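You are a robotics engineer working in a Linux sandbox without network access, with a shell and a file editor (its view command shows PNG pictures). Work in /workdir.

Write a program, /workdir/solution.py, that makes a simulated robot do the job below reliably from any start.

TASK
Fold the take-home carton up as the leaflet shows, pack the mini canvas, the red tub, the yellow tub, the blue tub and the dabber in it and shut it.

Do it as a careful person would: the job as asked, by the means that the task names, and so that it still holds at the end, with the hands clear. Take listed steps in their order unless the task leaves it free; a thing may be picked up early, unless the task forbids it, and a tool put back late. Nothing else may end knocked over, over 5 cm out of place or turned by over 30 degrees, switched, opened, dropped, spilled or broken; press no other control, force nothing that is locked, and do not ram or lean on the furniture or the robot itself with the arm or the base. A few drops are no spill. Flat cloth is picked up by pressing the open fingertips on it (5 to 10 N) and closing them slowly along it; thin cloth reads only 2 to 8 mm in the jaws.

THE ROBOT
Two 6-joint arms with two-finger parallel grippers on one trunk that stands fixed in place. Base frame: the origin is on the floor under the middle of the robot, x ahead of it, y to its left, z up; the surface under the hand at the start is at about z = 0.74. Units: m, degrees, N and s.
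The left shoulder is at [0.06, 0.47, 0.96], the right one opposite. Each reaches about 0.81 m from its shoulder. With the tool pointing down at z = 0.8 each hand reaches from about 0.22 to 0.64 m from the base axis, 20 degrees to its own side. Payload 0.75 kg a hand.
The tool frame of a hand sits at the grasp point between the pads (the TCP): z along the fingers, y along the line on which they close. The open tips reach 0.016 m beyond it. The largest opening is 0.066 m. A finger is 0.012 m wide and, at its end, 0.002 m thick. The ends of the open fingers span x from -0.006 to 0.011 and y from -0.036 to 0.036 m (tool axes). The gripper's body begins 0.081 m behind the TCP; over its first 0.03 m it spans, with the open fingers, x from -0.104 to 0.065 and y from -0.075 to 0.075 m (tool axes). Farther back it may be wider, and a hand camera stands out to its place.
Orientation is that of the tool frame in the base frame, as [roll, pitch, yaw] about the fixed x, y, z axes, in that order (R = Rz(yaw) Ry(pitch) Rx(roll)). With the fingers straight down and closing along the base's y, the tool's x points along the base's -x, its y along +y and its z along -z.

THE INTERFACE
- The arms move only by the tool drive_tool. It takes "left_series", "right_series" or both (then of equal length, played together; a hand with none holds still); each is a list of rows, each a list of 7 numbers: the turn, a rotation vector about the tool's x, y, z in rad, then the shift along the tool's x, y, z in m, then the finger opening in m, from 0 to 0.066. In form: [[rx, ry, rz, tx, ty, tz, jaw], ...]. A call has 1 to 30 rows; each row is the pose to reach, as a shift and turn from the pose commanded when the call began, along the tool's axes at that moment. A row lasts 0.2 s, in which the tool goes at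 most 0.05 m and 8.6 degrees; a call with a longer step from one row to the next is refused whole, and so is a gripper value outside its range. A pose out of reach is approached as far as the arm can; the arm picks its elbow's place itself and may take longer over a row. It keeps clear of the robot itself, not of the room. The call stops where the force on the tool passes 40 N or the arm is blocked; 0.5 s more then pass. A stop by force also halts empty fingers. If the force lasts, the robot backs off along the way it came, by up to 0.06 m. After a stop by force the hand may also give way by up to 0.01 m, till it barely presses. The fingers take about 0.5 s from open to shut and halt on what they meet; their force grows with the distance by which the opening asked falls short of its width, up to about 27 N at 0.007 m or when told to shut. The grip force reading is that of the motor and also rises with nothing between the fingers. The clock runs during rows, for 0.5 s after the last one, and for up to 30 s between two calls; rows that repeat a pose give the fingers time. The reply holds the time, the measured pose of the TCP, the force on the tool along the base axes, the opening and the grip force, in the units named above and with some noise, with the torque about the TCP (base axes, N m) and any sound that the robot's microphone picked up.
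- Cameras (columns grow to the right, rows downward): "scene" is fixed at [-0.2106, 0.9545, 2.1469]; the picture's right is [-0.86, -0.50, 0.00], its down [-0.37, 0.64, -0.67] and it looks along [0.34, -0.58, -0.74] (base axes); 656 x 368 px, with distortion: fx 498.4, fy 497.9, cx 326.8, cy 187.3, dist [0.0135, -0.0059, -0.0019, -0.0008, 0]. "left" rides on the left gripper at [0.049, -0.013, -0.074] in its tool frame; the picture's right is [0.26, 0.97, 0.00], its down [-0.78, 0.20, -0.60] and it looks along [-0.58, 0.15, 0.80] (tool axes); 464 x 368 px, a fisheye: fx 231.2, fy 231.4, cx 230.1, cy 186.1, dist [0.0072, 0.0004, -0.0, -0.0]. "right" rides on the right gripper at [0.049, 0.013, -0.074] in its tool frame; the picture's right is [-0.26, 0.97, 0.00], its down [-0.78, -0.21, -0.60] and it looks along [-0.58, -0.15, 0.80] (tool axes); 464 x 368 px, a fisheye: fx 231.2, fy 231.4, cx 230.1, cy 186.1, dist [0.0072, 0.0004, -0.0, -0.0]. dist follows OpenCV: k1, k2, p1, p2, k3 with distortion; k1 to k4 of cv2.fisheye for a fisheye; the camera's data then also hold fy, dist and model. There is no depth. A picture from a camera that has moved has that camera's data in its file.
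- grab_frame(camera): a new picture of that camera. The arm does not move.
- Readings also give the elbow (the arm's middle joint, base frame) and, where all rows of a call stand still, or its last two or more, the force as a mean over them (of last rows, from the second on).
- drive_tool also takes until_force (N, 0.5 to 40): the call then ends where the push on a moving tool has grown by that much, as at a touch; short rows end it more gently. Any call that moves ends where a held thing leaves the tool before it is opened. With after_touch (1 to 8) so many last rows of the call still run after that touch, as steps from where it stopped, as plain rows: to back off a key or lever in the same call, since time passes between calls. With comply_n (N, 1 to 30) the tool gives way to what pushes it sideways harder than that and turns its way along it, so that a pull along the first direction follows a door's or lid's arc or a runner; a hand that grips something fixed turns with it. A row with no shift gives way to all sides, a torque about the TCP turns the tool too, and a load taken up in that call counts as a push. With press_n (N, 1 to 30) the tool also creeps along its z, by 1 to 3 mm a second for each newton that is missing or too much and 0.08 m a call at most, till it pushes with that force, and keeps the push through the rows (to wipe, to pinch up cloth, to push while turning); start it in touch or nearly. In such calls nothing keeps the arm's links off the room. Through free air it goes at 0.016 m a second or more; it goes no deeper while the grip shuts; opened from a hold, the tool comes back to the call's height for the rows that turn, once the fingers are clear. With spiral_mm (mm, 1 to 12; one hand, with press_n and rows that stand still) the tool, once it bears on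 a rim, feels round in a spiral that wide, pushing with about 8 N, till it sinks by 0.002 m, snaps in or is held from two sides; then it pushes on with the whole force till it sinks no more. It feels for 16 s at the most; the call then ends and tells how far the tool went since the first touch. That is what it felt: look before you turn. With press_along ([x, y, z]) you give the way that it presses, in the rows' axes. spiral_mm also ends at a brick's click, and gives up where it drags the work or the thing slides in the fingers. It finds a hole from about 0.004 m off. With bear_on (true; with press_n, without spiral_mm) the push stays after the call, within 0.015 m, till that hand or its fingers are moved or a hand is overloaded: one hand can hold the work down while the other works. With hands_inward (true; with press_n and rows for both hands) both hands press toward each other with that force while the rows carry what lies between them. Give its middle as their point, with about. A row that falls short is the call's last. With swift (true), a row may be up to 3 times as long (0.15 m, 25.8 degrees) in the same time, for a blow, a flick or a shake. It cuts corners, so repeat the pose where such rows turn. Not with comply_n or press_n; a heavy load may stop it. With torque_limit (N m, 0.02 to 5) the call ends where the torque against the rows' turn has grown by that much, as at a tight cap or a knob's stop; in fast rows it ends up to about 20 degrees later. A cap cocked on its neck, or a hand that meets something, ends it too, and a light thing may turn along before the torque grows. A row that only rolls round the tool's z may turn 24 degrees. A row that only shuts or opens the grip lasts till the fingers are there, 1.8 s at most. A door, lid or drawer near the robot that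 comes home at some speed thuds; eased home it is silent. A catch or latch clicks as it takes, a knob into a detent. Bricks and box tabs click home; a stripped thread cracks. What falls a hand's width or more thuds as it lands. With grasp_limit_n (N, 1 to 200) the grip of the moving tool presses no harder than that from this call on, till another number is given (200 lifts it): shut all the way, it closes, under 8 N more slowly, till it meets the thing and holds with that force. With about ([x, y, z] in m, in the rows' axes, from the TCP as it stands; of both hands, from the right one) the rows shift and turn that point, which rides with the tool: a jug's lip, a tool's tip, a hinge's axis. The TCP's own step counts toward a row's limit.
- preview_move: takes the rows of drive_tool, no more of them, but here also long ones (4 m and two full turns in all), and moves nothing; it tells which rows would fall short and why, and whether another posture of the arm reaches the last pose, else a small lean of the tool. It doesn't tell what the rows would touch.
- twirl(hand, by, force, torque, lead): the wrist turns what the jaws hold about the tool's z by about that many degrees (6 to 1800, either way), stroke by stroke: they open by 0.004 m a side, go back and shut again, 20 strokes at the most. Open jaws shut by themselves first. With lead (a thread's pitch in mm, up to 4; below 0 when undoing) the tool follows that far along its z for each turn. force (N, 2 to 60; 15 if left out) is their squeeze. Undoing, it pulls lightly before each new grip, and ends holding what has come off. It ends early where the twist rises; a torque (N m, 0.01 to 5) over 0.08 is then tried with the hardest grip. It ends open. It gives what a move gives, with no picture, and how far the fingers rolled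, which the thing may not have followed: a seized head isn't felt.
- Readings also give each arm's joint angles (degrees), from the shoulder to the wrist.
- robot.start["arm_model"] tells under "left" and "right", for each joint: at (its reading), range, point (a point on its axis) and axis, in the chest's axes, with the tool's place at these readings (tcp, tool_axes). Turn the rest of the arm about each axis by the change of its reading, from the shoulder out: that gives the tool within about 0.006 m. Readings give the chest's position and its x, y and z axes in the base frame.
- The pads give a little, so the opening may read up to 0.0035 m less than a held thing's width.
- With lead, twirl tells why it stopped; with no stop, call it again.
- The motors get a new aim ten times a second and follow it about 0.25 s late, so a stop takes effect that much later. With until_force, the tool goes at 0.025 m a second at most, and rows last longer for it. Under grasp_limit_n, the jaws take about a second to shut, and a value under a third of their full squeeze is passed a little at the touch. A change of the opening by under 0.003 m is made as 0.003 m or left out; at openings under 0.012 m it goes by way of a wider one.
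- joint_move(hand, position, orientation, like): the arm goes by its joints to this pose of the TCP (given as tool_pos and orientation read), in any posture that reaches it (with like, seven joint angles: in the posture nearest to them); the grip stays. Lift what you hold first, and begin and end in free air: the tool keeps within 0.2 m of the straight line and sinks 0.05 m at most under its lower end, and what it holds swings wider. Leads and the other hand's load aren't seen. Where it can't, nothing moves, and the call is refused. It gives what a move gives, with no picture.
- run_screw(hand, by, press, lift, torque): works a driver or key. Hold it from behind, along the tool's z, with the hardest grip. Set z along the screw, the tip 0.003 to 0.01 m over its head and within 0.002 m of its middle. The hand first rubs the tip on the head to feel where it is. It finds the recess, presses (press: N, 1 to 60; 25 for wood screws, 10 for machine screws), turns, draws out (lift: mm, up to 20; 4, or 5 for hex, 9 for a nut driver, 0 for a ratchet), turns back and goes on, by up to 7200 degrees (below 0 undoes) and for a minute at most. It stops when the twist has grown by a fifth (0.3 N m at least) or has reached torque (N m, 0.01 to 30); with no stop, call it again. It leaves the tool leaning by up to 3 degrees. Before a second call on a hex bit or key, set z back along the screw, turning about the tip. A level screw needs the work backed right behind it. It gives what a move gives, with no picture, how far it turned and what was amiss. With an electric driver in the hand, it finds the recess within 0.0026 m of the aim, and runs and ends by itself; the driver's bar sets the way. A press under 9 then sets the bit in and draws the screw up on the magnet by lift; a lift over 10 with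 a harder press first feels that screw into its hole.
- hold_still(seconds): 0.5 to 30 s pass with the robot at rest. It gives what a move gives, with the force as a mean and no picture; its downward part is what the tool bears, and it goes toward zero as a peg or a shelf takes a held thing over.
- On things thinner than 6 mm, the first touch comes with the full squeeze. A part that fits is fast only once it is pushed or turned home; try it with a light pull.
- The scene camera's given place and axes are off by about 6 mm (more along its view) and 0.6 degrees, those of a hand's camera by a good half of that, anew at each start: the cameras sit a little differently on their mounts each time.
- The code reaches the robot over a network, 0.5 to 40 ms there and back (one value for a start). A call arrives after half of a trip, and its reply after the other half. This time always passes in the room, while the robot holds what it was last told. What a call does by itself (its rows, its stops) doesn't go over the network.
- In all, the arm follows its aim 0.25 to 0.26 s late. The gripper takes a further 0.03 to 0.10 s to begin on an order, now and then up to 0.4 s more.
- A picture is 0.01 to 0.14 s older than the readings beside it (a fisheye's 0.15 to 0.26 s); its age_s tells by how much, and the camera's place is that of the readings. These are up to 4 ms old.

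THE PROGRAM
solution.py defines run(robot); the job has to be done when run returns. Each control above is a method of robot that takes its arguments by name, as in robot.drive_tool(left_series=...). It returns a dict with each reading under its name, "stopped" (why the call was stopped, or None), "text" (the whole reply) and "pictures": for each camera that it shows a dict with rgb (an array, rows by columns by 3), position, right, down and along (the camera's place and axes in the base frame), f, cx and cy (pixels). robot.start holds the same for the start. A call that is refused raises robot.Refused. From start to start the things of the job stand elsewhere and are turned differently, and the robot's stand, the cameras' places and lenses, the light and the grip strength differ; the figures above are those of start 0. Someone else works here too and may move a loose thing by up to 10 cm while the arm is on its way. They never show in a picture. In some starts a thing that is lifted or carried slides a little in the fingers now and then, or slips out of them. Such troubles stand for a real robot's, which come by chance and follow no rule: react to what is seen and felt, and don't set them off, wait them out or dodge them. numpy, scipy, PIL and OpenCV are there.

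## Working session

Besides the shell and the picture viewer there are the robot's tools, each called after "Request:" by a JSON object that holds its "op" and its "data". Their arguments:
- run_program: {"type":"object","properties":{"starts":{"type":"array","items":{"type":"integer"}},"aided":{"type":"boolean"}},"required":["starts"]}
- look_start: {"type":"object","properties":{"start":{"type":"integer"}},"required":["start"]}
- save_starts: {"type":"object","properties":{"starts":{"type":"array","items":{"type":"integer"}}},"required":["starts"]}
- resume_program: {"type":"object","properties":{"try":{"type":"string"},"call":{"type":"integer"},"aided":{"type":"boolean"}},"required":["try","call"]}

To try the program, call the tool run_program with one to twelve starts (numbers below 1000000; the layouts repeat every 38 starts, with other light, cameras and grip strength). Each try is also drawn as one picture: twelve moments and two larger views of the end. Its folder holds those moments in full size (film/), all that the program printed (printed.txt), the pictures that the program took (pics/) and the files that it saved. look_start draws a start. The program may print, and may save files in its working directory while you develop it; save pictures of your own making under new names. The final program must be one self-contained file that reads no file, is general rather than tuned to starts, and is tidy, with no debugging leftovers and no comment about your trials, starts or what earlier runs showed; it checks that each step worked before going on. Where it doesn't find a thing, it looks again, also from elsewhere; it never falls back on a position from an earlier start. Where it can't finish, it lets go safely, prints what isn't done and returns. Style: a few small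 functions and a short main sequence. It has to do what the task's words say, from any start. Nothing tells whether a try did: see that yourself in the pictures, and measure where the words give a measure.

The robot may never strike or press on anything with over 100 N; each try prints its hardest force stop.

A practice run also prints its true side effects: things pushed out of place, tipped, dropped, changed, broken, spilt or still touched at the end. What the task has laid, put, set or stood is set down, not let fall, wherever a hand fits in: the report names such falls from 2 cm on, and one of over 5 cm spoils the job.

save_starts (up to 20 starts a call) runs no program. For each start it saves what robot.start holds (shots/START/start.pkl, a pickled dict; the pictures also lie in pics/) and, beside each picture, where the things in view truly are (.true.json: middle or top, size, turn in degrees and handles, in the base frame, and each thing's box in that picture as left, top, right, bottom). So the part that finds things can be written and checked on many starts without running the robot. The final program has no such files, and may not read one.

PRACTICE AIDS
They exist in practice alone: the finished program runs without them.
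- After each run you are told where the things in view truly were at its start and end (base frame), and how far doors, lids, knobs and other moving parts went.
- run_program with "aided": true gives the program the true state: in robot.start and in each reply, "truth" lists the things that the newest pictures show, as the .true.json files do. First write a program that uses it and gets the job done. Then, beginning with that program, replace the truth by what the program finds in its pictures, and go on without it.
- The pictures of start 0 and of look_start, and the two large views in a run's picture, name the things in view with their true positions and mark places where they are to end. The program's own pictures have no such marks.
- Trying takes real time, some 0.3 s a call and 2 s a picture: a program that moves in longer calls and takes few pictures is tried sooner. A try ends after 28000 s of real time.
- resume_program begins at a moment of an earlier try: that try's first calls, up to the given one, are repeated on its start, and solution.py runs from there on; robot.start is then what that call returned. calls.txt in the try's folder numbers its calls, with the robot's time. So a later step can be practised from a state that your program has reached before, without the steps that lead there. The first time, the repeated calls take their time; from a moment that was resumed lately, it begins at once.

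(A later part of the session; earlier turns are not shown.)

```bash
cd /workdir; ls; ls dev sim; cat b.sh r.sh; wc -l dev/*.py; cat dev/act2.py
```

```text
__pycache__
b.sh
dev
pics
r.sh
runs
scratch
shots
sim
solution.py
start0
dev:
act1.py
act2.py
cam0.py
core0.py
e1.py
e2.py
e3.py
e4.py
e5.py
e6.py
e7.py
e8.py
e9.py
f1.py
f2.py
f3.py
f4.py
f5.py
f6.py
f7.py
f8.py
geo1.py
kin0.py
lab0.py
lab1.py
model0.py
p1.py
p2.py
p3.py
p4.py
rig1.py
track0.py

sim:
go.py
sim.py
#!/bin/bash
cd /workdir/dev; cat geo1.py cam0.py model0.py kin0.py track0.py rig1.py lab1.py "$@" > ../solution.py; echo 'OPT={}' >> ../solution.py; python3 -m py_compile ../solution.py
#!/bin/bash
# r.sh try call files...
T=$1; N=$2; shift 2; /workdir/b.sh "$@"
python3 - <<PY
import pickle,glob
S=pickle.load(open(sorted(glob.glob('/workdir/runs/$T*'))[-1]+'/states.pkl','rb'))
open('/workdir/solution.py','a').write('\nRESUME=($N,%r)\n'%S[$N])
PY
  169 dev/act1.py
  219 dev/act2.py
   32 dev/cam0.py
   66 dev/core0.py
   24 dev/e1.py
   21 dev/e2.py
   15 dev/e3.py
   23 dev/e4.py
   18 dev/e5.py
   26 dev/e6.py
   21 dev/e7.py
   26 dev/e8.py
   24 dev/e9.py
    9 dev/f1.py
    2 dev/f2.py
    5 dev/f3.py
    6 dev/f4.py
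    6 dev/f5.py
    4 dev/f6.py
   35 dev/f7.py
    4 dev/f8.py
   20 dev/geo1.py
   25 dev/kin0.py
  127 dev/lab0.py
   87 dev/lab1.py
   50 dev/model0.py
   43 dev/p1.py
   36 dev/p2.py
   36 dev/p3.py
   58 dev/p4.py
  143 dev/rig1.py
  141 dev/track0.py
 1521 total
BULK = np.array([(0, y, -92, 23) for y in (-56, -28, 0, 28, 56)] + [(-76, 0, -120, 33), (-35, 0, -120, 33), (42, -10, -88, 24), (42, 10, -88, 24), (0, 0, -160, 36), (0, 0, -200, 40)]) / 1000
CREASE_STIFFNESS = 3.5
PARK = {h: pose(aim(-Z, Y), [0.33, 0.33 * k, 0.93]) for h, k in (('left', 1), ('right', -1))}
STILL = np.zeros(3)
SPAN = dict(side=48.5, front=48.2, top=6.8, inner=44.6, back=48., lid=183.2, wing=40.6, flap=38.7)

def other(h): return HANDS[h == 'left']
def raised(T, mm): return pose(T[:3, :3], T[:3, 3] + Z * mm / 1000)
def rest_after(angle): return 0.6 * (angle - 14)
def moment(angle, rest=0.): return CREASE_STIFFNESS * max(0, angle - max(rest, rest_after(angle)))

def reach_of(rig, name):
    """The length in mm and the slope of the line from a crease to the free edge that it carries."""
    angles = rig.belief.angles(); chain = ['front', 'top', 'inner']
    chain = chain[chain.index(name):] if name in chain else [name]
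    end = sum(SPAN[n.rstrip('LR')] * np.exp(1j * np.radians(a)) for n, a in zip(chain, np.cumsum([angles[n] for n in chain])))
    return abs(end), np.angle(end, deg=True)

def comfort(h, T):
    """How many degrees the arm has left to its nearest limit at this pose."""
    q = solve(h, T)[0]
    return min(70 - q[1], (q[2] - 25) / 2, q[4] - 12, 126 - q[4], (175 - abs(q[3])) / 2, (175 - abs(q[5])) / 2)

def room(T, panels, beside=()):
    """The least distance in mm from the gripper's body to the table, the robot's stand, the carton and the other gripper."""
    c = apply(T, BULK[:, :3]); gaps = [c[:, 2] - TABLE_Z, np.hypot(np.clip(c[:, 0] - 0.175, 0, 1), np.clip(c[:, 2] - 0.825, 0, 1))]
    for F, (m, k) in zip(panels, HULLS):
        p = apply(inv(F), c); gaps.append(np.hypot(np.clip((p[:, :2] @ m.T - k).max(1), 0, None), p[:, 2]))
    gaps += [(np.linalg.norm(c[:, None] - apply(B, BULK[:, :3]), axis=2) - BULK[:, 3]).min(1) for B in beside]
    return 1000 * (np.min(gaps, 0) - BULK[:, 3]).min()

class Stance:
    """A hand astride a crease. Places are in mm: x outward from the crease, y along it, z up from the parent panel."""
    def __init__(s, rig, hand, name, along, lean, tilt, side):
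        s.rig, s.hand, s.name, s.along, s.lean, s.tilt, s.side = rig, hand, name, along, lean, tilt, side
    def locate(s, panels=None):
        parent, point, axis, _ = PANELS[s.name]; out = np.cross(Z, axis)
        F = (s.rig.belief.frames() if panels is None else panels)[NAMES.index(parent)]
        s.frame = F @ pose(np.column_stack([out, np.cross(Z, out), Z]), point + abs(axis) * s.along / 1000 + Z * CARD / 2)
        return s
    def axes(s, tilt=0.): return rot(Y, -s.tilt - tilt) @ rot(X, s.lean) @ aim(-Z, s.side * X)
    def row(s, finger, x, z, gap, tilt=0., push=STILL, y=0., jaw=None):
        """Puts the inner (-1) or outer (1) fingertip at a place; tilt leans the wrist inward."""
        R = s.axes(tilt); corner = TIP + [-0.0049 * np.clip(R[2, 0] * 12, -1, 1), finger * s.side * gap / 2000, 0]
        return s.frame @ pose(R, np.array([x, y, z]) / 1000 - R @ corner), max(0, gap if jaw is None else jaw) / 1000, s.frame[:3, :3] @ push
    def bulge(s, finger, toward, depth, tilt=0.):
        """How far the finger's last stretch stands out from its tip in a direction."""
        R = s.axes(tilt); foot = 3.7 - 4.9 * np.clip(R[2, 0] * 12, -1, 1)
        hull = [(x - foot, finger * s.side * y, -d) for d in (0, depth) for x in (-1.2 - .346 * d, 8.6 + .209 * d) for y in (.092 * d, 2.2 + .406 * d)]
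        return (hull @ R.T @ toward).max()
    def look(s, tag=''):
        s.rig.see(s.hand, tag); s.locate(); return reach_of(s.rig, s.name)[1]
    def approach(s, row, height=40):
        s.rig.travel({s.hand: raised(row[0], height)}, {s.hand: row[1]})
    def enter(s, row):
        s.rig.drive({s.hand: [row]}); s.rig.settle({s.hand: row[0]}, 0.002, 1)

def choose(rig, name, path, hands, alongs, tilts=(0,), leans=(-30, -18, -8, 8, 18, 30), beside=(), cost=0.12):
    """The stance in which this path leaves the arm the most play; earlier tilts are preferred."""
    panels = rig.belief.frames(); best = -np.inf, None
    for hand, along, tilt, lean, side in itertools.product(hands, alongs, tilts, leans, (1, -1)):
        stance = Stance(rig, hand, name, along, lean, tilt, side).locate(panels); rows = path(stance)
        poses = [rows[k][0] for k in np.unique(np.linspace(0, len(rows) - 1, 6).round().astype(int))]
        price = cost * abs(lean) + 2 * tilts.index(tilt) + abs(solve(hand, poses[0])[0] - rig.arm[hand].q).max() / 100
        score = min(15, *(comfort(hand, T) for T in poses)) - price
        if score > best[0]: score = min(score, *(room(T, panels, beside) / 2 - price for T in poses))
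        if score > best[0]: best = score, stance
    st = best[1]; print(f' stance {name} {st.hand} along {st.along} lean {st.lean} tilt {st.tilt} side {st.side} score {best[0]:.1f}') #dev
    return best[1]

def rim(length, angle):
    """The outer corner of a flap's free edge."""
    return np.array([length * cosd(angle) + 1.4 * sind(angle), length * sind(angle) - 1.4 - 1.4 * cosd(angle)])

def pry_path(st, length, start, top, inside, press=12.):
    """One fingertip bears on the parent panel; the other takes the flap's edge round as the hand rolls."""
    level = -2.7 if start < 6 else -1.; edge = rim(length, start) + [inside, 0]
    overlap = edge[1] * cosd(level) - edge[0] * sind(level)
    def at(angle, push, spare, lift=0.):
        edge = rim(length, angle) + [inside, 0]; gap = np.sqrt(edge @ edge - overlap ** 2)
        tilt = np.degrees(np.arctan2(edge[1], edge[0]) - np.arctan2(overlap, gap)); gap -= 0.092 * overlap
        return st.row(-1, -inside, lift, min(66, gap + max(spare, 0)), tilt, -push * Z, jaw=min(66, gap + spare))
    rest = max(start, rest_after(top) - 4)
    return ([at(start, 0, 7, 5), at(start, 0, 7, 2), at(start, press * .6, 7), at(start, press * .8, -9), at(start, press * .8, -9)]
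            + [at(start + (top - start) * t, press, -9) for t in np.linspace(0, 1, int((top - start) / 6) + 2)[1:] ** 1.25]
            + [at(top, press, -9), at((top + rest) / 2, press * .6, -2), at(rest, 3, 2), at(rest, 0, 6, 5), at(rest, 0, 12, 7)])

def pry(rig, name, hands, alongs, inside=7, goal=13, beside=()):
    """Lifts a flap off the table with one hand until it stays up at this angle."""
    length, angle = reach_of(rig, name)
    st = choose(rig, name, lambda s: pry_path(s, length, 0, 48, inside), hands, alongs, leans=(-28, -14, 0, 14, 28), beside=beside)
    st.approach(pry_path(st, length, angle, 48, inside)[0]); angle = st.look('high')
    for _ in range(4):
        if angle > goal: return True
        rig.drive({st.hand: pry_path(st, length, angle, 48, inside)[:1]}); angle = st.look('low')
        rows = pry_path(st, length, angle, angle + 48, inside)
        rig.settle({st.hand: rows[0][0]}, 0.0015, 1)
        if not rig.drive({st.hand: rows[1:]}, grasp_limit_n=10): rig.drive({st.hand: rows[-1:]})
        angle = st.look('pried')
        rig.state('pried', st.hand) #dev
    return angle > goal

class Holder:
    """One hand's fingertips, pressing the carton down on the table."""
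    def __init__(s, rig, hand, name, inside, alongs, beside=(), leans=(-42, -30, 30, 42)):
        s.rig, s.hand, s.inside, s.force = rig, hand, inside, 8.
        s.stance = choose(rig, name, lambda st: [st.row(1, -inside, 0, 0)], [hand], alongs, (0, 15, -15), leans, beside, 0.05)
        s.stance.approach(s.row(), 70); s.stance.look('hold')
        rig.drive({hand: [s.row(35), s.row(8), s.row(0, 3), s.row(0, s.force)]}, grasp_limit_n=200)
        s.force += np.clip(23 - rig.arm[hand].force[2], -6, 8)
    def row(s, height=0., force=0., push=STILL): return s.stance.row(1, -s.inside, height, 0)[:2] + (-force * Z - 0.7 * push * [1, 1, 0],)
    def poses(s): return [s.row()[0]]
    def lift(s): s.rig.drive({s.hand: [s.row(0, 3), s.row(10), s.row(70)]})
    def work(s, rows, every=99, tag='', **options):
        """Drives the other hand under load, a few rows at a time, and braces the carton against it."""
        hand = other(s.hand); arm = s.rig.arm[hand]
        every = min(every, OPT.get('every', 99)) #dev
        for k in range(0, len(rows), every):
            if k: arm.catch_up(0.7, 3)
            ok = s.rig.drive({hand: rows[k:k + every], s.hand: [s.row(0, s.force, r[2]) for r in rows[k:k + every]]}, **options)
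            if OPT.get('log'): s.rig.snap(hand); s.rig.state(tag, hand, s.hand) #dev
            if not ok: break
        arm.trim[:] = 0
        return ok

def lay_path(st, length, start, top, overlap=11, gap=45):
    """The outer finger takes a raised flap by its edge, over the top and down."""
    def at(angle, load=1., back=0.):
        tilt = -st.tilt * np.clip((angle - 60) / 40, 0, 1)
        if angle < 90:
            x, edge = rim(length, angle); z = max(edge - overlap, -1.3); x += (edge - z) * np.tan(np.radians(st.tilt + tilt - 5))
        else: x, z = rim(length - overlap, angle)
        across = load * moment(angle, start) / np.interp(angle, [70, 100], [length, length - overlap])
        down = load * np.interp(angle, [25, 60, 90, 130, 160], [4, 2, 0.5, 1, 0])
        return st.row(1, x + back, z, gap, tilt, np.array([-across * sind(angle) - down * cosd(angle), 0, across * cosd(angle) - down * sind(angle)]))
    return [at(start, 0, 8), at(start)] + [at(a) for a in np.linspace(start, top, int((top - start) / 10) + 2)]

def lay(rig, name, holder, alongs, top):
    """Folds a raised flap right over, so that it springs back to about upright."""
    length, angle = reach_of(rig, name); path = lambda s: lay_path(s, length, angle, top)
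    st = choose(rig, name, path, [other(holder.hand)], alongs, (-20, -10, 0), beside=holder.poses())
    st.approach(path(st)[0]); angle = st.look('lay'); st.enter(path(st)[0])
    holder.work(path(st)[1:], 5, 'lay')
    holder.work([st.row(1, -15, length * .7, 45, -st.tilt), st.row(1, 0, length + 20, 45, -st.tilt)])
    angle = st.look('laid')
    rig.state('laid', st.hand) #dev
    return angle

def ear_path(st, end, wall, start, height=24):
    """The inner finger walks an ear round its crease, then the jaws press it flat on the side wall."""
    up, out, on = np.array([cosd(wall), 0, sind(wall)]), np.array([sind(wall), 0, -cosd(wall)]), end * Y
    def at(angle, load=1., gap=None, lift=0.):
        radius = np.interp(angle, [0, 70, 130], [47, 39, 37]); face = cosd(angle) * out + sind(angle) * on
        p = (height + lift) * up + radius * (cosd(angle) * on - sind(angle) * out) + face * (1.4 + st.bulge(-1, -face, 44 - height))
        force = -load * moment(angle, start) / radius * (face if angle < 95 else on * 1.3)
        return st.row(-1, p[0], p[2] - 1.4, gap or min(66, 4 - p @ out + np.interp(angle, [70, 110], [15, 0])), push=force, y=p[1])
    p = height * up - 5 * out; shut = st.row(-1, p[0], p[2] - 1.4, 7, y=-31 * end, jaw=0)
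    around = [at(a) for a in np.linspace(start, 135, int((135 - start) / 13) + 2)]
    return [at(start - 14, 0, 12)] + around, [shut, shut], [at(135, .7), at(110, .3), at(80, 0), at(75, 0, lift=40)]

def fold_ear(rig, name, holder):
    side = 'side' + name[-1]; along = 93.3 * (1 if name[0] == 'b' else -1); end = np.sign(along) * (1 if name[-1] == 'R' else -1)
    path = lambda s: ear_path(s, end, rig.belief.angles()[side], rig.belief.angles()[name])
    st = choose(rig, side, lambda s: sum(path(s)[:2], []), [other(holder.hand)], [along], (-15, -8, 0), beside=holder.poses())
    st.approach(path(st)[0][0]); st.look('ear'); around, pinch, back = path(st); st.enter(around[0])
    holder.work(around[1:], 6, name) and holder.work(pinch, tag='pinch', grasp_limit_n=14)
    holder.work(back, tag='back'); st.look('eared')
    rig.state('eared', st.hand) #dev
    return rig.belief.angles()[name]

def hoist_path(st, start, top=66):
    """The outer finger lifts the front wall by the elbow of its curled lip, and lets it spring back."""
    def at(angle, load=1., back=0.):
        along = np.array([cosd(angle), 0, sind(angle)]); p = 50 * along + back * X
        return st.row(1, p[0], max(p[2] - 3, -1.3), 66, -32, load * (np.cross(along, Y) * moment(angle, start) / 48 - 2 * along))
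    rest = rest_after(top)
    return [at(start, 0, 10), at(start)] + [at(a) for a in np.linspace(start, top, 7)] + [at((top + rest) / 2, .4), at(rest, 0, 12)]

def roll_path(st, start):
    """The outer finger pushes the front wall upright and stays behind it while the inner one rolls the lip down inside."""
    def lift(angle, load=1., back=0.):
        along = np.array([cosd(angle), 0, sind(angle)]); across = np.cross(along, Y)
        p = 48 * along - 1.4 * across - 15 * (along if angle > 45 else unit([1, 0, 1]))
        return st.row(1, p[0] + back, p[2] - 1.4, 66, -40, load * across * moment(angle, start) / np.interp(angle, [40, 50], [48, 33]))
    def roll(angle):
        radius, tilt = np.interp(angle, [90, 170], [33, 25]), np.interp(angle, [60, 80, 170], [-40, -31, 0])
        x, z = -6.8 - radius * sind(angle), 48 + radius * cosd(angle)
        return st.row(-1, x, z, (2 - x) / cosd(tilt), tilt, np.array([np.interp(angle, [90, 170], [-4, -8]), 0, np.interp(angle, [70, 140], [0, -6])]))
    shut = st.row(-1, -8, 23, 9.5, push=-9 * X, jaw=0)
    return ([lift(start, 0, 10)] + [lift(a) for a in np.linspace(start, 90, 7)], [roll(a) for a in (60, 80, 95, 110, 125, 140, 155, 170)],
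            [shut, shut], [st.row(-1, -18, 25, 30), st.row(-1, -18, 75, 30)])

def roll_front(rig, holder):
    slope = lambda: rig.belief.angles()['front']
    st = choose(rig, 'front', lambda s: hoist_path(s, 0) + sum(roll_path(s, 30), []), [other(holder.hand)], [0], leans=(-18, -8, 0, 8), beside=holder.poses())
    st.approach(hoist_path(st, slope())[0]); st.look('front'); rows = hoist_path(st, slope()); st.enter(rows[0])
    holder.work(rows[1:], tag='hoist'); st.look('hoisted')
    up, over, pinch, back = roll_path(st, slope())
    holder.work(up, tag='up') and holder.work(over, 4, 'over') and holder.work(pinch, tag='pinch', grasp_limit_n=16)
    holder.work(back, tag='back'); st.look('rolled')
    rig.state('rolled', st.hand) #dev

def lid_point(back, lid, along, off):
    """In the back crease's stance: a place along the lid, off its outer face."""
    p = 48 * np.exp(1j * np.radians(back)) + (along - 1j * (off + 1.4)) * np.exp(1j * np.radians(back + lid)); return p.real, p.imag - 1.4

def lift_lid(rig, holder, top=48):
    """Takes the flap and lifts the lid off the table, far enough to leave room for a finger."""
    def path(st):
        flap = rig.belief.angles()['flap']
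        def at(back, gap, jaw=None, clear=0):
            x, z = lid_point(back, back * .15, 183.2 + (18 + clear) * cosd(flap), -1.4 - (18 + clear) * sind(flap))
            tilt = flap - 90 - 15 + back * .75
            return st.row(1, x + gap / 2 * cosd(tilt), z + gap / 2 * sind(tilt), gap, tilt, jaw=jaw)
        return [at(0, 30)], [at(0, 2, 0)] * 2 + [at(b, 2, 0) for b in [*np.linspace(0, top, 8)[1:], top * .75, top * .5, top * .3]] + [at(top * .3, 30), at(top * .3, 30, clear=40)]
    st = choose(rig, 'back', lambda s: sum(path(s), []), [other(holder.hand)], [-45, -20], leans=(-18, -8, 0, 8, 18), beside=holder.poses())
    st.approach(path(st)[0][0]); st.look('lid'); first, rows = path(st); st.enter(first[0])
    holder.work(rows, tag='lift', grasp_limit_n=8); st.look('lifted')
    rig.state('lifted', st.hand) #dev
```

```bash
cd /workdir; cat dev/f7.py; cat dev/rig1.py; cat dev/lab1.py
```

```text
def probe(g):
    a=g.arm['right']
    for x in (.30,.27,.25,.23,.21):
        for z in (.76,.80):
            T=pose(aim(-Z,X),[x,-.15,z]); rows=[inv(a.command)@P for P in (raised(T,160),T)]
            r=g.robot.preview_move(right_series=[[*map(float,Rot.from_matrix(D[:3,:3]).as_rotvec()),*map(float,D[:3,3]),.066] for D in rows]); print(x,z,r['text'][:200].replace('\n',' / '))
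def main(g):
    OPT['log']=1; A=lambda n:g.belief.angles()[n]
    def need(n,lo):
        g.aid(); assert A(n)>lo,(n,A(n))
    if A('sideL')<10:
        g.swing(PARK)
        if not SIM and abs(g.belief.C0[0,3]-.418)<.002: probe(g)
        for n in ('sideL','sideR'): assert pry(g,n,HANDS,[-60,-30,30,60])
        assert pry(g,'top',['right'],[0],5,9); mark(g,'pried')
    if A('bearR')<60:
        hd=Holder(g,'right','sideL',91,[-60])
        for n in ('sideR','sideL'):
            if A(n)<60: lay(g,n,hd,[50,70],140); need(n,65); mark(g,n)
        for n in ('bearL','bearR'): fold_ear(g,n,hd); need(n,75); mark(g,n)
        hd.lift(); mark(g,'back ears')
    if A('front')<80:
        hd=Holder(g,'left','sideL',91,[55])
        for n in ('fearL','fearR'): 
            if A(n)<60: fold_ear(g,n,hd); need(n,75); mark(g,n)
        if A('top')<30: lay(g,'top',hd,[0],155); mark(g,'curled')
        roll_front(g,hd)
        hd.lift(); mark(g,'front'); need('front',80)
    if OPT.get('upto')=='front': return
    if A('flap')<60:
        for n in ('wingL','wingR'): assert pry(g,n,['left'],[220,250,285])
        assert pry(g,'flap',['left'],[-40,0]); mark(g,'lid pried')
        hd=Holder(g,'right','wingL',80,[165])
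        for n in ('wingR','wingL'): lay(g,n,hd,[265,285],165)
        lay(g,'flap',hd,[-30,0,30],165); hd.lift(); mark(g,'lid laid')
def finger_outline(gap):
    pts, tan = [], []
    for s in (-1, 1):
        d = np.linspace(2, 50, 20); pts.append(np.c_[-1.18 - .346 * d, s * (gap * 500 + .03 + .092 * d), 16 - d]); tan.append(np.tile([-.346 * s, .092, -s], (20, 1)))
        k = np.linspace(.2, .8, 6); pts.append(np.c_[-1.18 + 9.75 * k, s * (gap * 500 + .03) + 0 * k, 16 + 0 * k]); tan.append(np.tile([-s, 0, 0], (6, 1)))
        d = np.linspace(2, 35, 20); pts.append(np.c_[8.57 + .209 * d, s * (gap * 500 + 2.2 + .406 * d), 16 - d]); tan.append(np.tile([-.209 * s, -.406, s], (20, 1)))
    return np.vstack(pts) / 1000, np.vstack(tan)
def fit_mount(c, M0, gap):
    p, t3 = finger_outline(gap); x = np.zeros(6); prior = np.array([.0035] * 3 + [.005] * 3)
    M = lambda x: pose(Rot.from_rotvec(x[3:]).as_matrix() @ M0[:3, :3], M0[:3, 3] + x[:3])
    for W in [25, 15, 8, 4, 3, 2]:
        uv = c.project(p, M(x)); t = c.project(p + t3 * 1e-4, M(x)) - uv; t /= np.linalg.norm(t, axis=1)[:, None]; n = -np.c_[t[:, 1], -t[:, 0]]
        g = cv2.GaussianBlur(np.minimum(c.rgb.max(2), 255 if W < 5 else 110).astype(np.float32), (0, 0), 0.7)
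        s = np.arange(-W - 1, W + 1.01, .5); q = (uv[:, None] + n[:, None] * s[None, :, None]).astype(np.float32)
        pr = cv2.remap(g, q[..., 0], q[..., 1], cv2.INTER_LINEAR); e0 = np.clip(pr[:, 2:] - pr[:, :-2], 0, None); e = e0 * (pr[:, 1:-1] < 170); s = s[1:-1]
        j = (e * np.exp(-.5 * (s / W) ** 2)).argmax(1); w = (e0 * (abs(np.arange(len(s)) - j[:, None]) <= 3)) ** 2
        tgt = uv + n * ((w * s).sum(1) / (w.sum(1) + 1e-9))[:, None]; ok = e.max(1) > 5
        f = lambda x: ((c.project(p, M(x)) - tgt) * n).sum(1)
        for _ in range(6):
            r = f(x); J = np.stack([(f(x + 1e-5 * e) - r) / 1e-5 for e in np.eye(6)], 1)
            sg = max(.5, W / 4); w = ok / (1 + (r / sg) ** 2) / sg ** 2
            x = x - np.linalg.solve(J.T @ (J * w[:, None]) + np.diag(prior ** -2), J.T @ (w * r) + x / prior ** 2)
    return M(x)

STIFFNESS = np.radians([58, 175, 150, 60, 37, 10])
FRICTION = np.array([.2, .85, .5, .6, .35, .75])
SAG = np.array([0, -.25, .1, 0, 0, 0])
OPEN = 0.066

def between(A, B, t):
    return turned(A, turn_between(A, B) * t, (B - A)[:3, 3] * t)

class Arm:
    """One arm's readings and commands."""
    def __init__(s, name, reply):
        s.name = name; s.take(reply)
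        s.jaw = OPEN; s.restart()
    def take(s, r):
        h = s.name
        s.read = pose(Rot.from_euler('xyz', r[h + '_orientation'], degrees=True).as_matrix(), r[h + '_tool_pos'])
        s.q = joints_of(h, r); s.force = np.array(r[h + '_wrist_force']); s.gap = r[h + '_finger_gap']; s.grip = r[h + '_grasp_force']
    def restart(s):
        s.command = s.goal = s.read; s.aimed = s.q; s.slack = np.zeros(6); s.trim = np.zeros(6); s.push = np.zeros(3)
    def catch_up(s, share=1., most=2):
        """Adds to the next commands what the arm has fallen short by."""
        J = Belief.arm_jacobian(s.name, s.q)[:, :6] * np.array([.1, .1, .1, 1, 1, 1])[:, None]
        short = np.degrees(np.linalg.solve(J.T @ J + 1e-4 * np.eye(6), J.T @ np.r_[.1 * turn_between(s.read, s.goal), (s.goal - s.read)[:3, 3]]))
        s.trim += np.clip(share * short, -most, most); s.aimed = s.aimed - short
    def order(s, T, push):
        """The pose to command so that the soft arm comes to T while it pushes with this force."""
        q = solve(s.name, T, s.aimed)[0]
        s.slack = np.clip(s.slack + (q - s.aimed) / 0.3, -1, 1); s.aimed = q; s.goal = T; s.push = push
        J = Belief.arm_jacobian(s.name, q)[:, :6]
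        e = J @ np.radians(s.slack * FRICTION + SAG + s.trim + J[3:].T @ push / STIFFNESS)
        return turned(T, e[:3], e[3:])

class Rig:
    def __init__(s, robot):
        s.robot = robot; s.arm = {h: Arm(h, robot.start) for h in HANDS}; s.last = robot.start; s.belief = None
        s.mount = {}
        for h, a in s.arm.items():
            cam = Cam(robot.start['pictures'][h]); s.mount[h] = fit_mount(cam, inv(a.read) @ cam.T, a.gap)
    def take(s, reply):
        s.last = reply
        for h, a in s.arm.items():
            q, F = a.q, a.force; a.take(reply); moved = abs(a.q - q).max(); load = np.linalg.norm(a.force - F) * (moved > 0.15)
            sd = np.radians(abs(a.q - q) * .006 + np.array([.05, .05, .07, .2, .2, .2]) * (min(moved / 3, 1) + load / 15))
            if s.belief: s.belief.loosen(Belief.ARM[h], [*sd, *[min(moved, 30) * 2e-5] * 3])
    def tool(s, h): return s.belief.true_tool(h, s.arm[h].read, s.arm[h].q)
    def wanted(s, h): return s.belief.true_tool(h, s.arm[h].goal, s.arm[h].aimed)
    def as_read(s, h, T, like):
        return s.belief.true_tool(h, T, solve(h, T, like)[0], sign=-1)
    def drive(s, plans, step=0.03, turn=7., **options):
        """plans: for each hand a list of (true pose, opening, push), of equal lengths; passes through them in even rows."""
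        knots = {h: [(s.arm[h].goal, s.arm[h].jaw, s.arm[h].push)] + [(s.as_read(h, T, s.arm[h].aimed), j, np.array(f, float)) for T, j, f in P] for h, P in plans.items()}
        rows = {h: [] for h in plans}
        for k in range(len(next(iter(plans.values())))):
            ends = {h: P[k:k + 2] for h, P in knots.items()}
            n = max(max(np.linalg.norm((b[0] - a[0])[:3, 3]) / step, np.degrees(np.linalg.norm(turn_between(a[0], b[0]))) / turn) for a, b in ends.values())
            n = max(1, int(np.ceil(n)))
            for t in np.arange(1, n + 1) / n:
                for h, (a, b) in ends.items():
                    rows[h].append((s.arm[h].order(between(a[0], b[0], t), a[2] + (b[2] - a[2]) * t), a[1] + (b[1] - a[1]) * t))
        return s.send(rows, **options)
    def send(s, rows, **options):
        limit = 3 if options.get('swift') else 1; even = {h: [] for h in rows}
        for k in range(len(next(iter(rows.values())))):
            ends = {h: (r[k - 1][0] if k else s.arm[h].command, *r[k]) for h, r in rows.items()}
            n = int(max(max(np.linalg.norm((b - a)[:3, 3]) / .049, np.linalg.norm(turn_between(a, b)) / .148) for a, b, _ in ends.values()) / limit) + 1
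            for h, (a, b, jaw) in ends.items(): even[h] += [(between(a, b, (i + 1) / n), jaw) for i in range(n)]
        for k in range(0, len(next(iter(even.values()))), 30):
            series = {}
            for h, r in even.items():
                a = s.arm[h]; local = [(inv(a.command) @ T, jaw) for T, jaw in r[k:k + 30]]
                series[h + '_series'] = [[float(v) for v in (*Rot.from_matrix(D[:3, :3]).as_rotvec(), *D[:3, 3], np.clip(jaw, 0, OPEN))] for D, jaw in local]
                a.command, a.jaw = r[k:k + 30][-1]
            s.take(s.robot.drive_tool(**series, **options))
            if s.last['stopped']:
                for h, a in s.arm.items():
                    if h in rows or np.linalg.norm(a.force) < 12 < np.linalg.norm(a.push): a.restart()
                return False
        return True
    def travel(s, goals, jaws=None, height=0.83):
        """Up, across and down through free air."""
        for h in HANDS:
            near = h not in goals and any(room(s.wanted(h), [], [T]) < 40 for T in goals.values())
            if near and not s.arm[h].push.any(): goals = {**goals, h: PARK[h]}
        def above(T): return raised(T, max(0, height - apply(T, TIP)[2]) * 1000)
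        starts = {h: s.wanted(h) for h in goals}
        far = any(np.linalg.norm((T - starts[h])[:2, 3]) > 0.02 or np.linalg.norm(turn_between(T, starts[h])) > 0.6 for h, T in goals.items())
        s.swing(*([{h: above(T) for h, T in starts.items()}, {h: above(T) for h, T in goals.items()}] if far else []), goals, jaws=jaws)
    def go(s, h, T=None, jaw=None, push=(0, 0, 0), **options):
        return s.drive({h: [(s.wanted(h) if T is None else T, s.arm[h].jaw if jaw is None else jaw, push)]}, **options)
    def swing(s, *stops, jaws=None):
        """Quick moves through free air, turning as the joints would."""
        plans = {h: [] for h in stops[0]}; last = {h: s.wanted(h) for h in plans}
        for k, goals in enumerate(stops):
            ends = {h: (last[h], T, solve(h, last[h])[0], solve(h, T)[0]) for h, T in goals.items()}; last = goals
            n = int(np.ceil(max(max(abs(q1 - q0).max() / 18, np.linalg.norm((B - A)[:3, 3]) / .07, np.linalg.norm(turn_between(A, B)) / .3) for A, B, q0, q1 in ends.values()) - 0.05))
            for h, (A, B, q0, q1) in ends.items():
                s.arm[h].trim[:] = 0; jaw = (jaws or {}).get(h, s.arm[h].jaw) if k or len(stops) == 1 else s.arm[h].jaw
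                plans[h] += [(pose((chain(h, q0 + (q1 - q0) * t)[0] if t < 1 else B)[:3, :3], (A + (B - A) * t)[:3, 3]), jaw, (0, 0, 0)) for t in np.arange(1, n + 1) / max(n, 1)]
        return not any(plans.values()) or s.drive(plans, step=.1, turn=22, swift=True)
    def settle(s, goals, within=0.001, tries=2):
        """Brings hands that are in free air exactly to these poses."""
        for _ in range(tries):
            plans = {}
            for h, T in goals.items():
                a = s.arm[h]; now = s.tool(h)
                if np.linalg.norm(apply(T, TIP) - apply(now, TIP)) < within and np.linalg.norm(turn_between(now, T)) < 15 * within: continue
                a.catch_up(); plans[h] = [(T, a.jaw, a.push)]
            if not plans: return
            s.drive(plans)
    def look(s, h):
        time.sleep(0.25)
        reply = s.robot.grab_frame(camera=h); pic = reply['pictures'][h]; a = s.arm[h]
        if h + '_tool_pos' in reply: s.take(reply)
        share, found = s.belief.update(pic, h, a.read, a.q, s.mount[h])
        if found > 0.5: s.belief.accept()
        return pic, share, found

TIP = np.array([0.0037, 0, 0.016])
def tip(side=0, gap=0.): return TIP + [0, side * gap / 2, 0]
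import builtins, pickle
np.set_printoptions(suppress=True,linewidth=200)
SIM=globals().get('SIM')
if not SIM:
    _LOG=open('log.txt','w')
    def print(*a): builtins.print(*a,file=_LOG); _LOG.flush()
NICE={'left side':'sideL','right side':'sideR','left front ear':'fearL','right front ear':'fearR','left back ear':'bearL','right back ear':'bearR','front wall':'front','wall top':'top','inner wall':'inner','back wall':'back','lid':'lid','lid flap':'flap','left lid wing':'wingL','right lid wing':'wingR'}
class Lab(Rig):
    def __init__(s,robot):
        s.truth={}; s.log=[]; s.moves=[]; s.fresh=set(); super().__init__(robot); s.note(robot.start)
        t=s.truth['carton']; s.belief=Belief(pose(rot(Z,t['yaw']),[*t['centre'][:2],TABLE_Z])); s.aid()
    def note(s,r):
        if r.get('truth'): s.fresh=set()
        for t in r.get('truth') or []:
            n=t['name'].replace('take-home ','').replace('carton ',''); n=NICE.get(n,n); s.truth[n]=t; s.fresh.add(n)
    def take(s,r):
        super().take(r); s.note(r)
        extra=[l for l in r['text'].split('\n') if l and not l.startswith(('left_','right_','clock','chest','stops so far','left joints','right joints'))]
        if extra or r['stopped']: print('   !!',r['stopped'],[e[:200] for e in extra])
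    def aid(s,sd=1.):
        """Takes the carton's place and angles from the truth."""
        B=s.belief
        if 'carton' in s.fresh:
            t=s.truth['carton']; B.C0=pose(rot(Z,t['yaw']),[*t['centre'][:2],TABLE_Z]); k=np.radians(t['tilt']+.15)
            for i,d in enumerate([k,k,.006,.0005,.0005,k*.08]): B.reset(i,0,d)
        for n in HINGES:
            if n in s.fresh: B.expect(n,s.truth[n]['now'],sd)
    def see(s,h,tag='',aid=True):
        if aid and not SIM: s.note(s.robot.grab_frame(camera=h)) if False else None
        if aid: s.aid()
        before=pickle.dumps(s.belief); pic,share,found=s.look(h); a=s.arm[h]
        if aid and found>.5: pass
        if not SIM: s.log.append(dict(tag=tag,cam=h,pic=pic,read=a.read,q=a.q,mount=s.mount[h],truth={n:s.truth[n] for n in s.fresh},belief=before,n=s.robot.n)); pickle.dump(s.log,open('log.pkl','wb'))
        J=Belief.arm_jacobian(h,a.q); e=J@s.belief.x[Belief.ARM[h]]
        msg=f' see {h} {tag} {found:.2f} err {np.degrees(e[:3]).round(1)} {(e[3:]*1000).round(1)}'
        if SIM: msg+=f' off by {((apply(inv(s.belief.carton())@s.tool(h),TIP)-apply(inv(SIM.body("base"))@SIM.body(h),TIP))*1000).round(1)}'
        print(msg)
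    def snap(s,cam,tag=''):
        r=s.robot.grab_frame(camera=cam); s.note(r)
        if not SIM: s.log.append(dict(tag=tag,cam=cam,pic=r['pictures'][cam])); pickle.dump(s.log,open('log.pkl','wb'))
    def state(s,tag,*hands,view=None):
        t=s.truth['carton']; C=pose(rot(Z,t['yaw']),[*t['centre'][:2],TABLE_Z]); out=f"#{s.robot.n} {tag} t={s.last['clock']:.1f}"
        said=s.__dict__.setdefault('said',{})
        for h in hands:
            a=s.arm[h]
            if h!=hands[0]: out+=f' | hold {np.linalg.norm(a.force):.0f}'; continue
            out+=f" | {h[0]} {(apply(inv(C)@s.tool(h),TIP)*1000).round(0)} e{(C[:3,:3].T@(a.read-a.goal)[:3,3]*1000).round(0)} F{(C[:3,:3].T@a.force).round(0)} gap {a.gap*1000:.1f}/{a.grip:.0f}"
        out+=' | '+' '.join(f"{n}={s.truth[n]['now']:.0f}" for n in HINGES if n in s.fresh and abs(s.truth[n]['now']-said.get(n,0))>1.6)+f" | {t['centre']} {t['yaw']} {t['tilt']}"
        said.update({n:s.truth[n]['now'] for n in HINGES if n in s.fresh and abs(s.truth[n]['now']-said.get(n,0))>1.6})
        print(out.replace('. ',' ').replace('.]',']').replace('  ',' ').replace('[ ','['))
        if SIM:
            print('      ',' '.join(w for w in SIM.touch().split() if not (len(hands)>1 and w.startswith(hands[1][0]+':') and ('>base' in w or '>lid' in w))),*[f'q{h[0]}{s.arm[h].q.round(0).astype(int).tolist()}' for h in hands if abs(s.arm[h].q[4])<15 or s.arm[h].q[1]>64 or abs(s.arm[h].q[[3,5]]).max()>165],SIM.hits or ''); SIM.hits={}
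            if view is not False: SIM.view(**{**VIEW,**OPT.get('view',{}),**(view or {})},tag=tag)
VIEW=dict(az=-100,el=15,width=.45)
class Counted:
    """Counts calls and keeps the rig's state before each, for resuming."""
    def __init__(s,robot,n=0): s._r=robot; s.n=n; s.start=robot.start; s.Refused=robot.Refused; s.rig=None; s.states={}
    def keep(s):
        if s.rig: s.states[s.n]=pickle.dumps(_plain(s.rig))
    def save(s): pickle.dump(s.states,open('states.pkl','wb'))
    def __getattr__(s,name):
        def call(**kw):
            s.n+=1; return getattr(s._r,name)(**kw)
        return call
def _plain(g):
    d={k:v for k,v in g.__dict__.items() if k not in('robot','log','arm','belief','last')}
    d['last']={k:v for k,v in g.last.items() if k!='pictures'}; d['arm']={h:a.__dict__ for h,a in g.arm.items()}
    d['belief']={k:v for k,v in g.belief.__dict__.items() if k not in('debug','fit')}
    return d
Belief.__reduce__=lambda s:(dict,([(k,v) for k,v in s.__dict__.items() if k not in('debug','fit')],))
def _revive(cls,d): o=cls.__new__(cls); o.__dict__.update(d); return o
def mark(g,tag):
    g.robot.keep(); print(f'== mark {g.robot.n} {tag}')
    if not SIM: g.robot.save()
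def run(robot):
    st=globals().get('RESUME'); r=Counted(robot,st[0] if st else 0)
    if st and st[1]:
        d=pickle.loads(st[1]); g=_revive(Lab,d); g.arm={h:_revive(Arm,a) for h,a in d['arm'].items()}; g.belief=_revive(Belief,d['belief']); g.robot=r; g.log=[]
    elif st:
        g=Lab.__new__(Lab); g.truth={}; g.log=[]; g.fresh=set(); g.robot=r; g.arm={h:Arm(h,robot.start) for h in HANDS}; g.last=robot.start; g.mount={h:np.array(m) for h,m in st[2].items()}
        g.note(r.grab_frame(camera='scene')); g.belief=Belief(np.eye(4)); g.aid()
    else: g=Lab(r)
    r.rig=g
    try: main(g)
    except Exception:
        import traceback; print(traceback.format_exc())
    mark(g,'end'); return g
```

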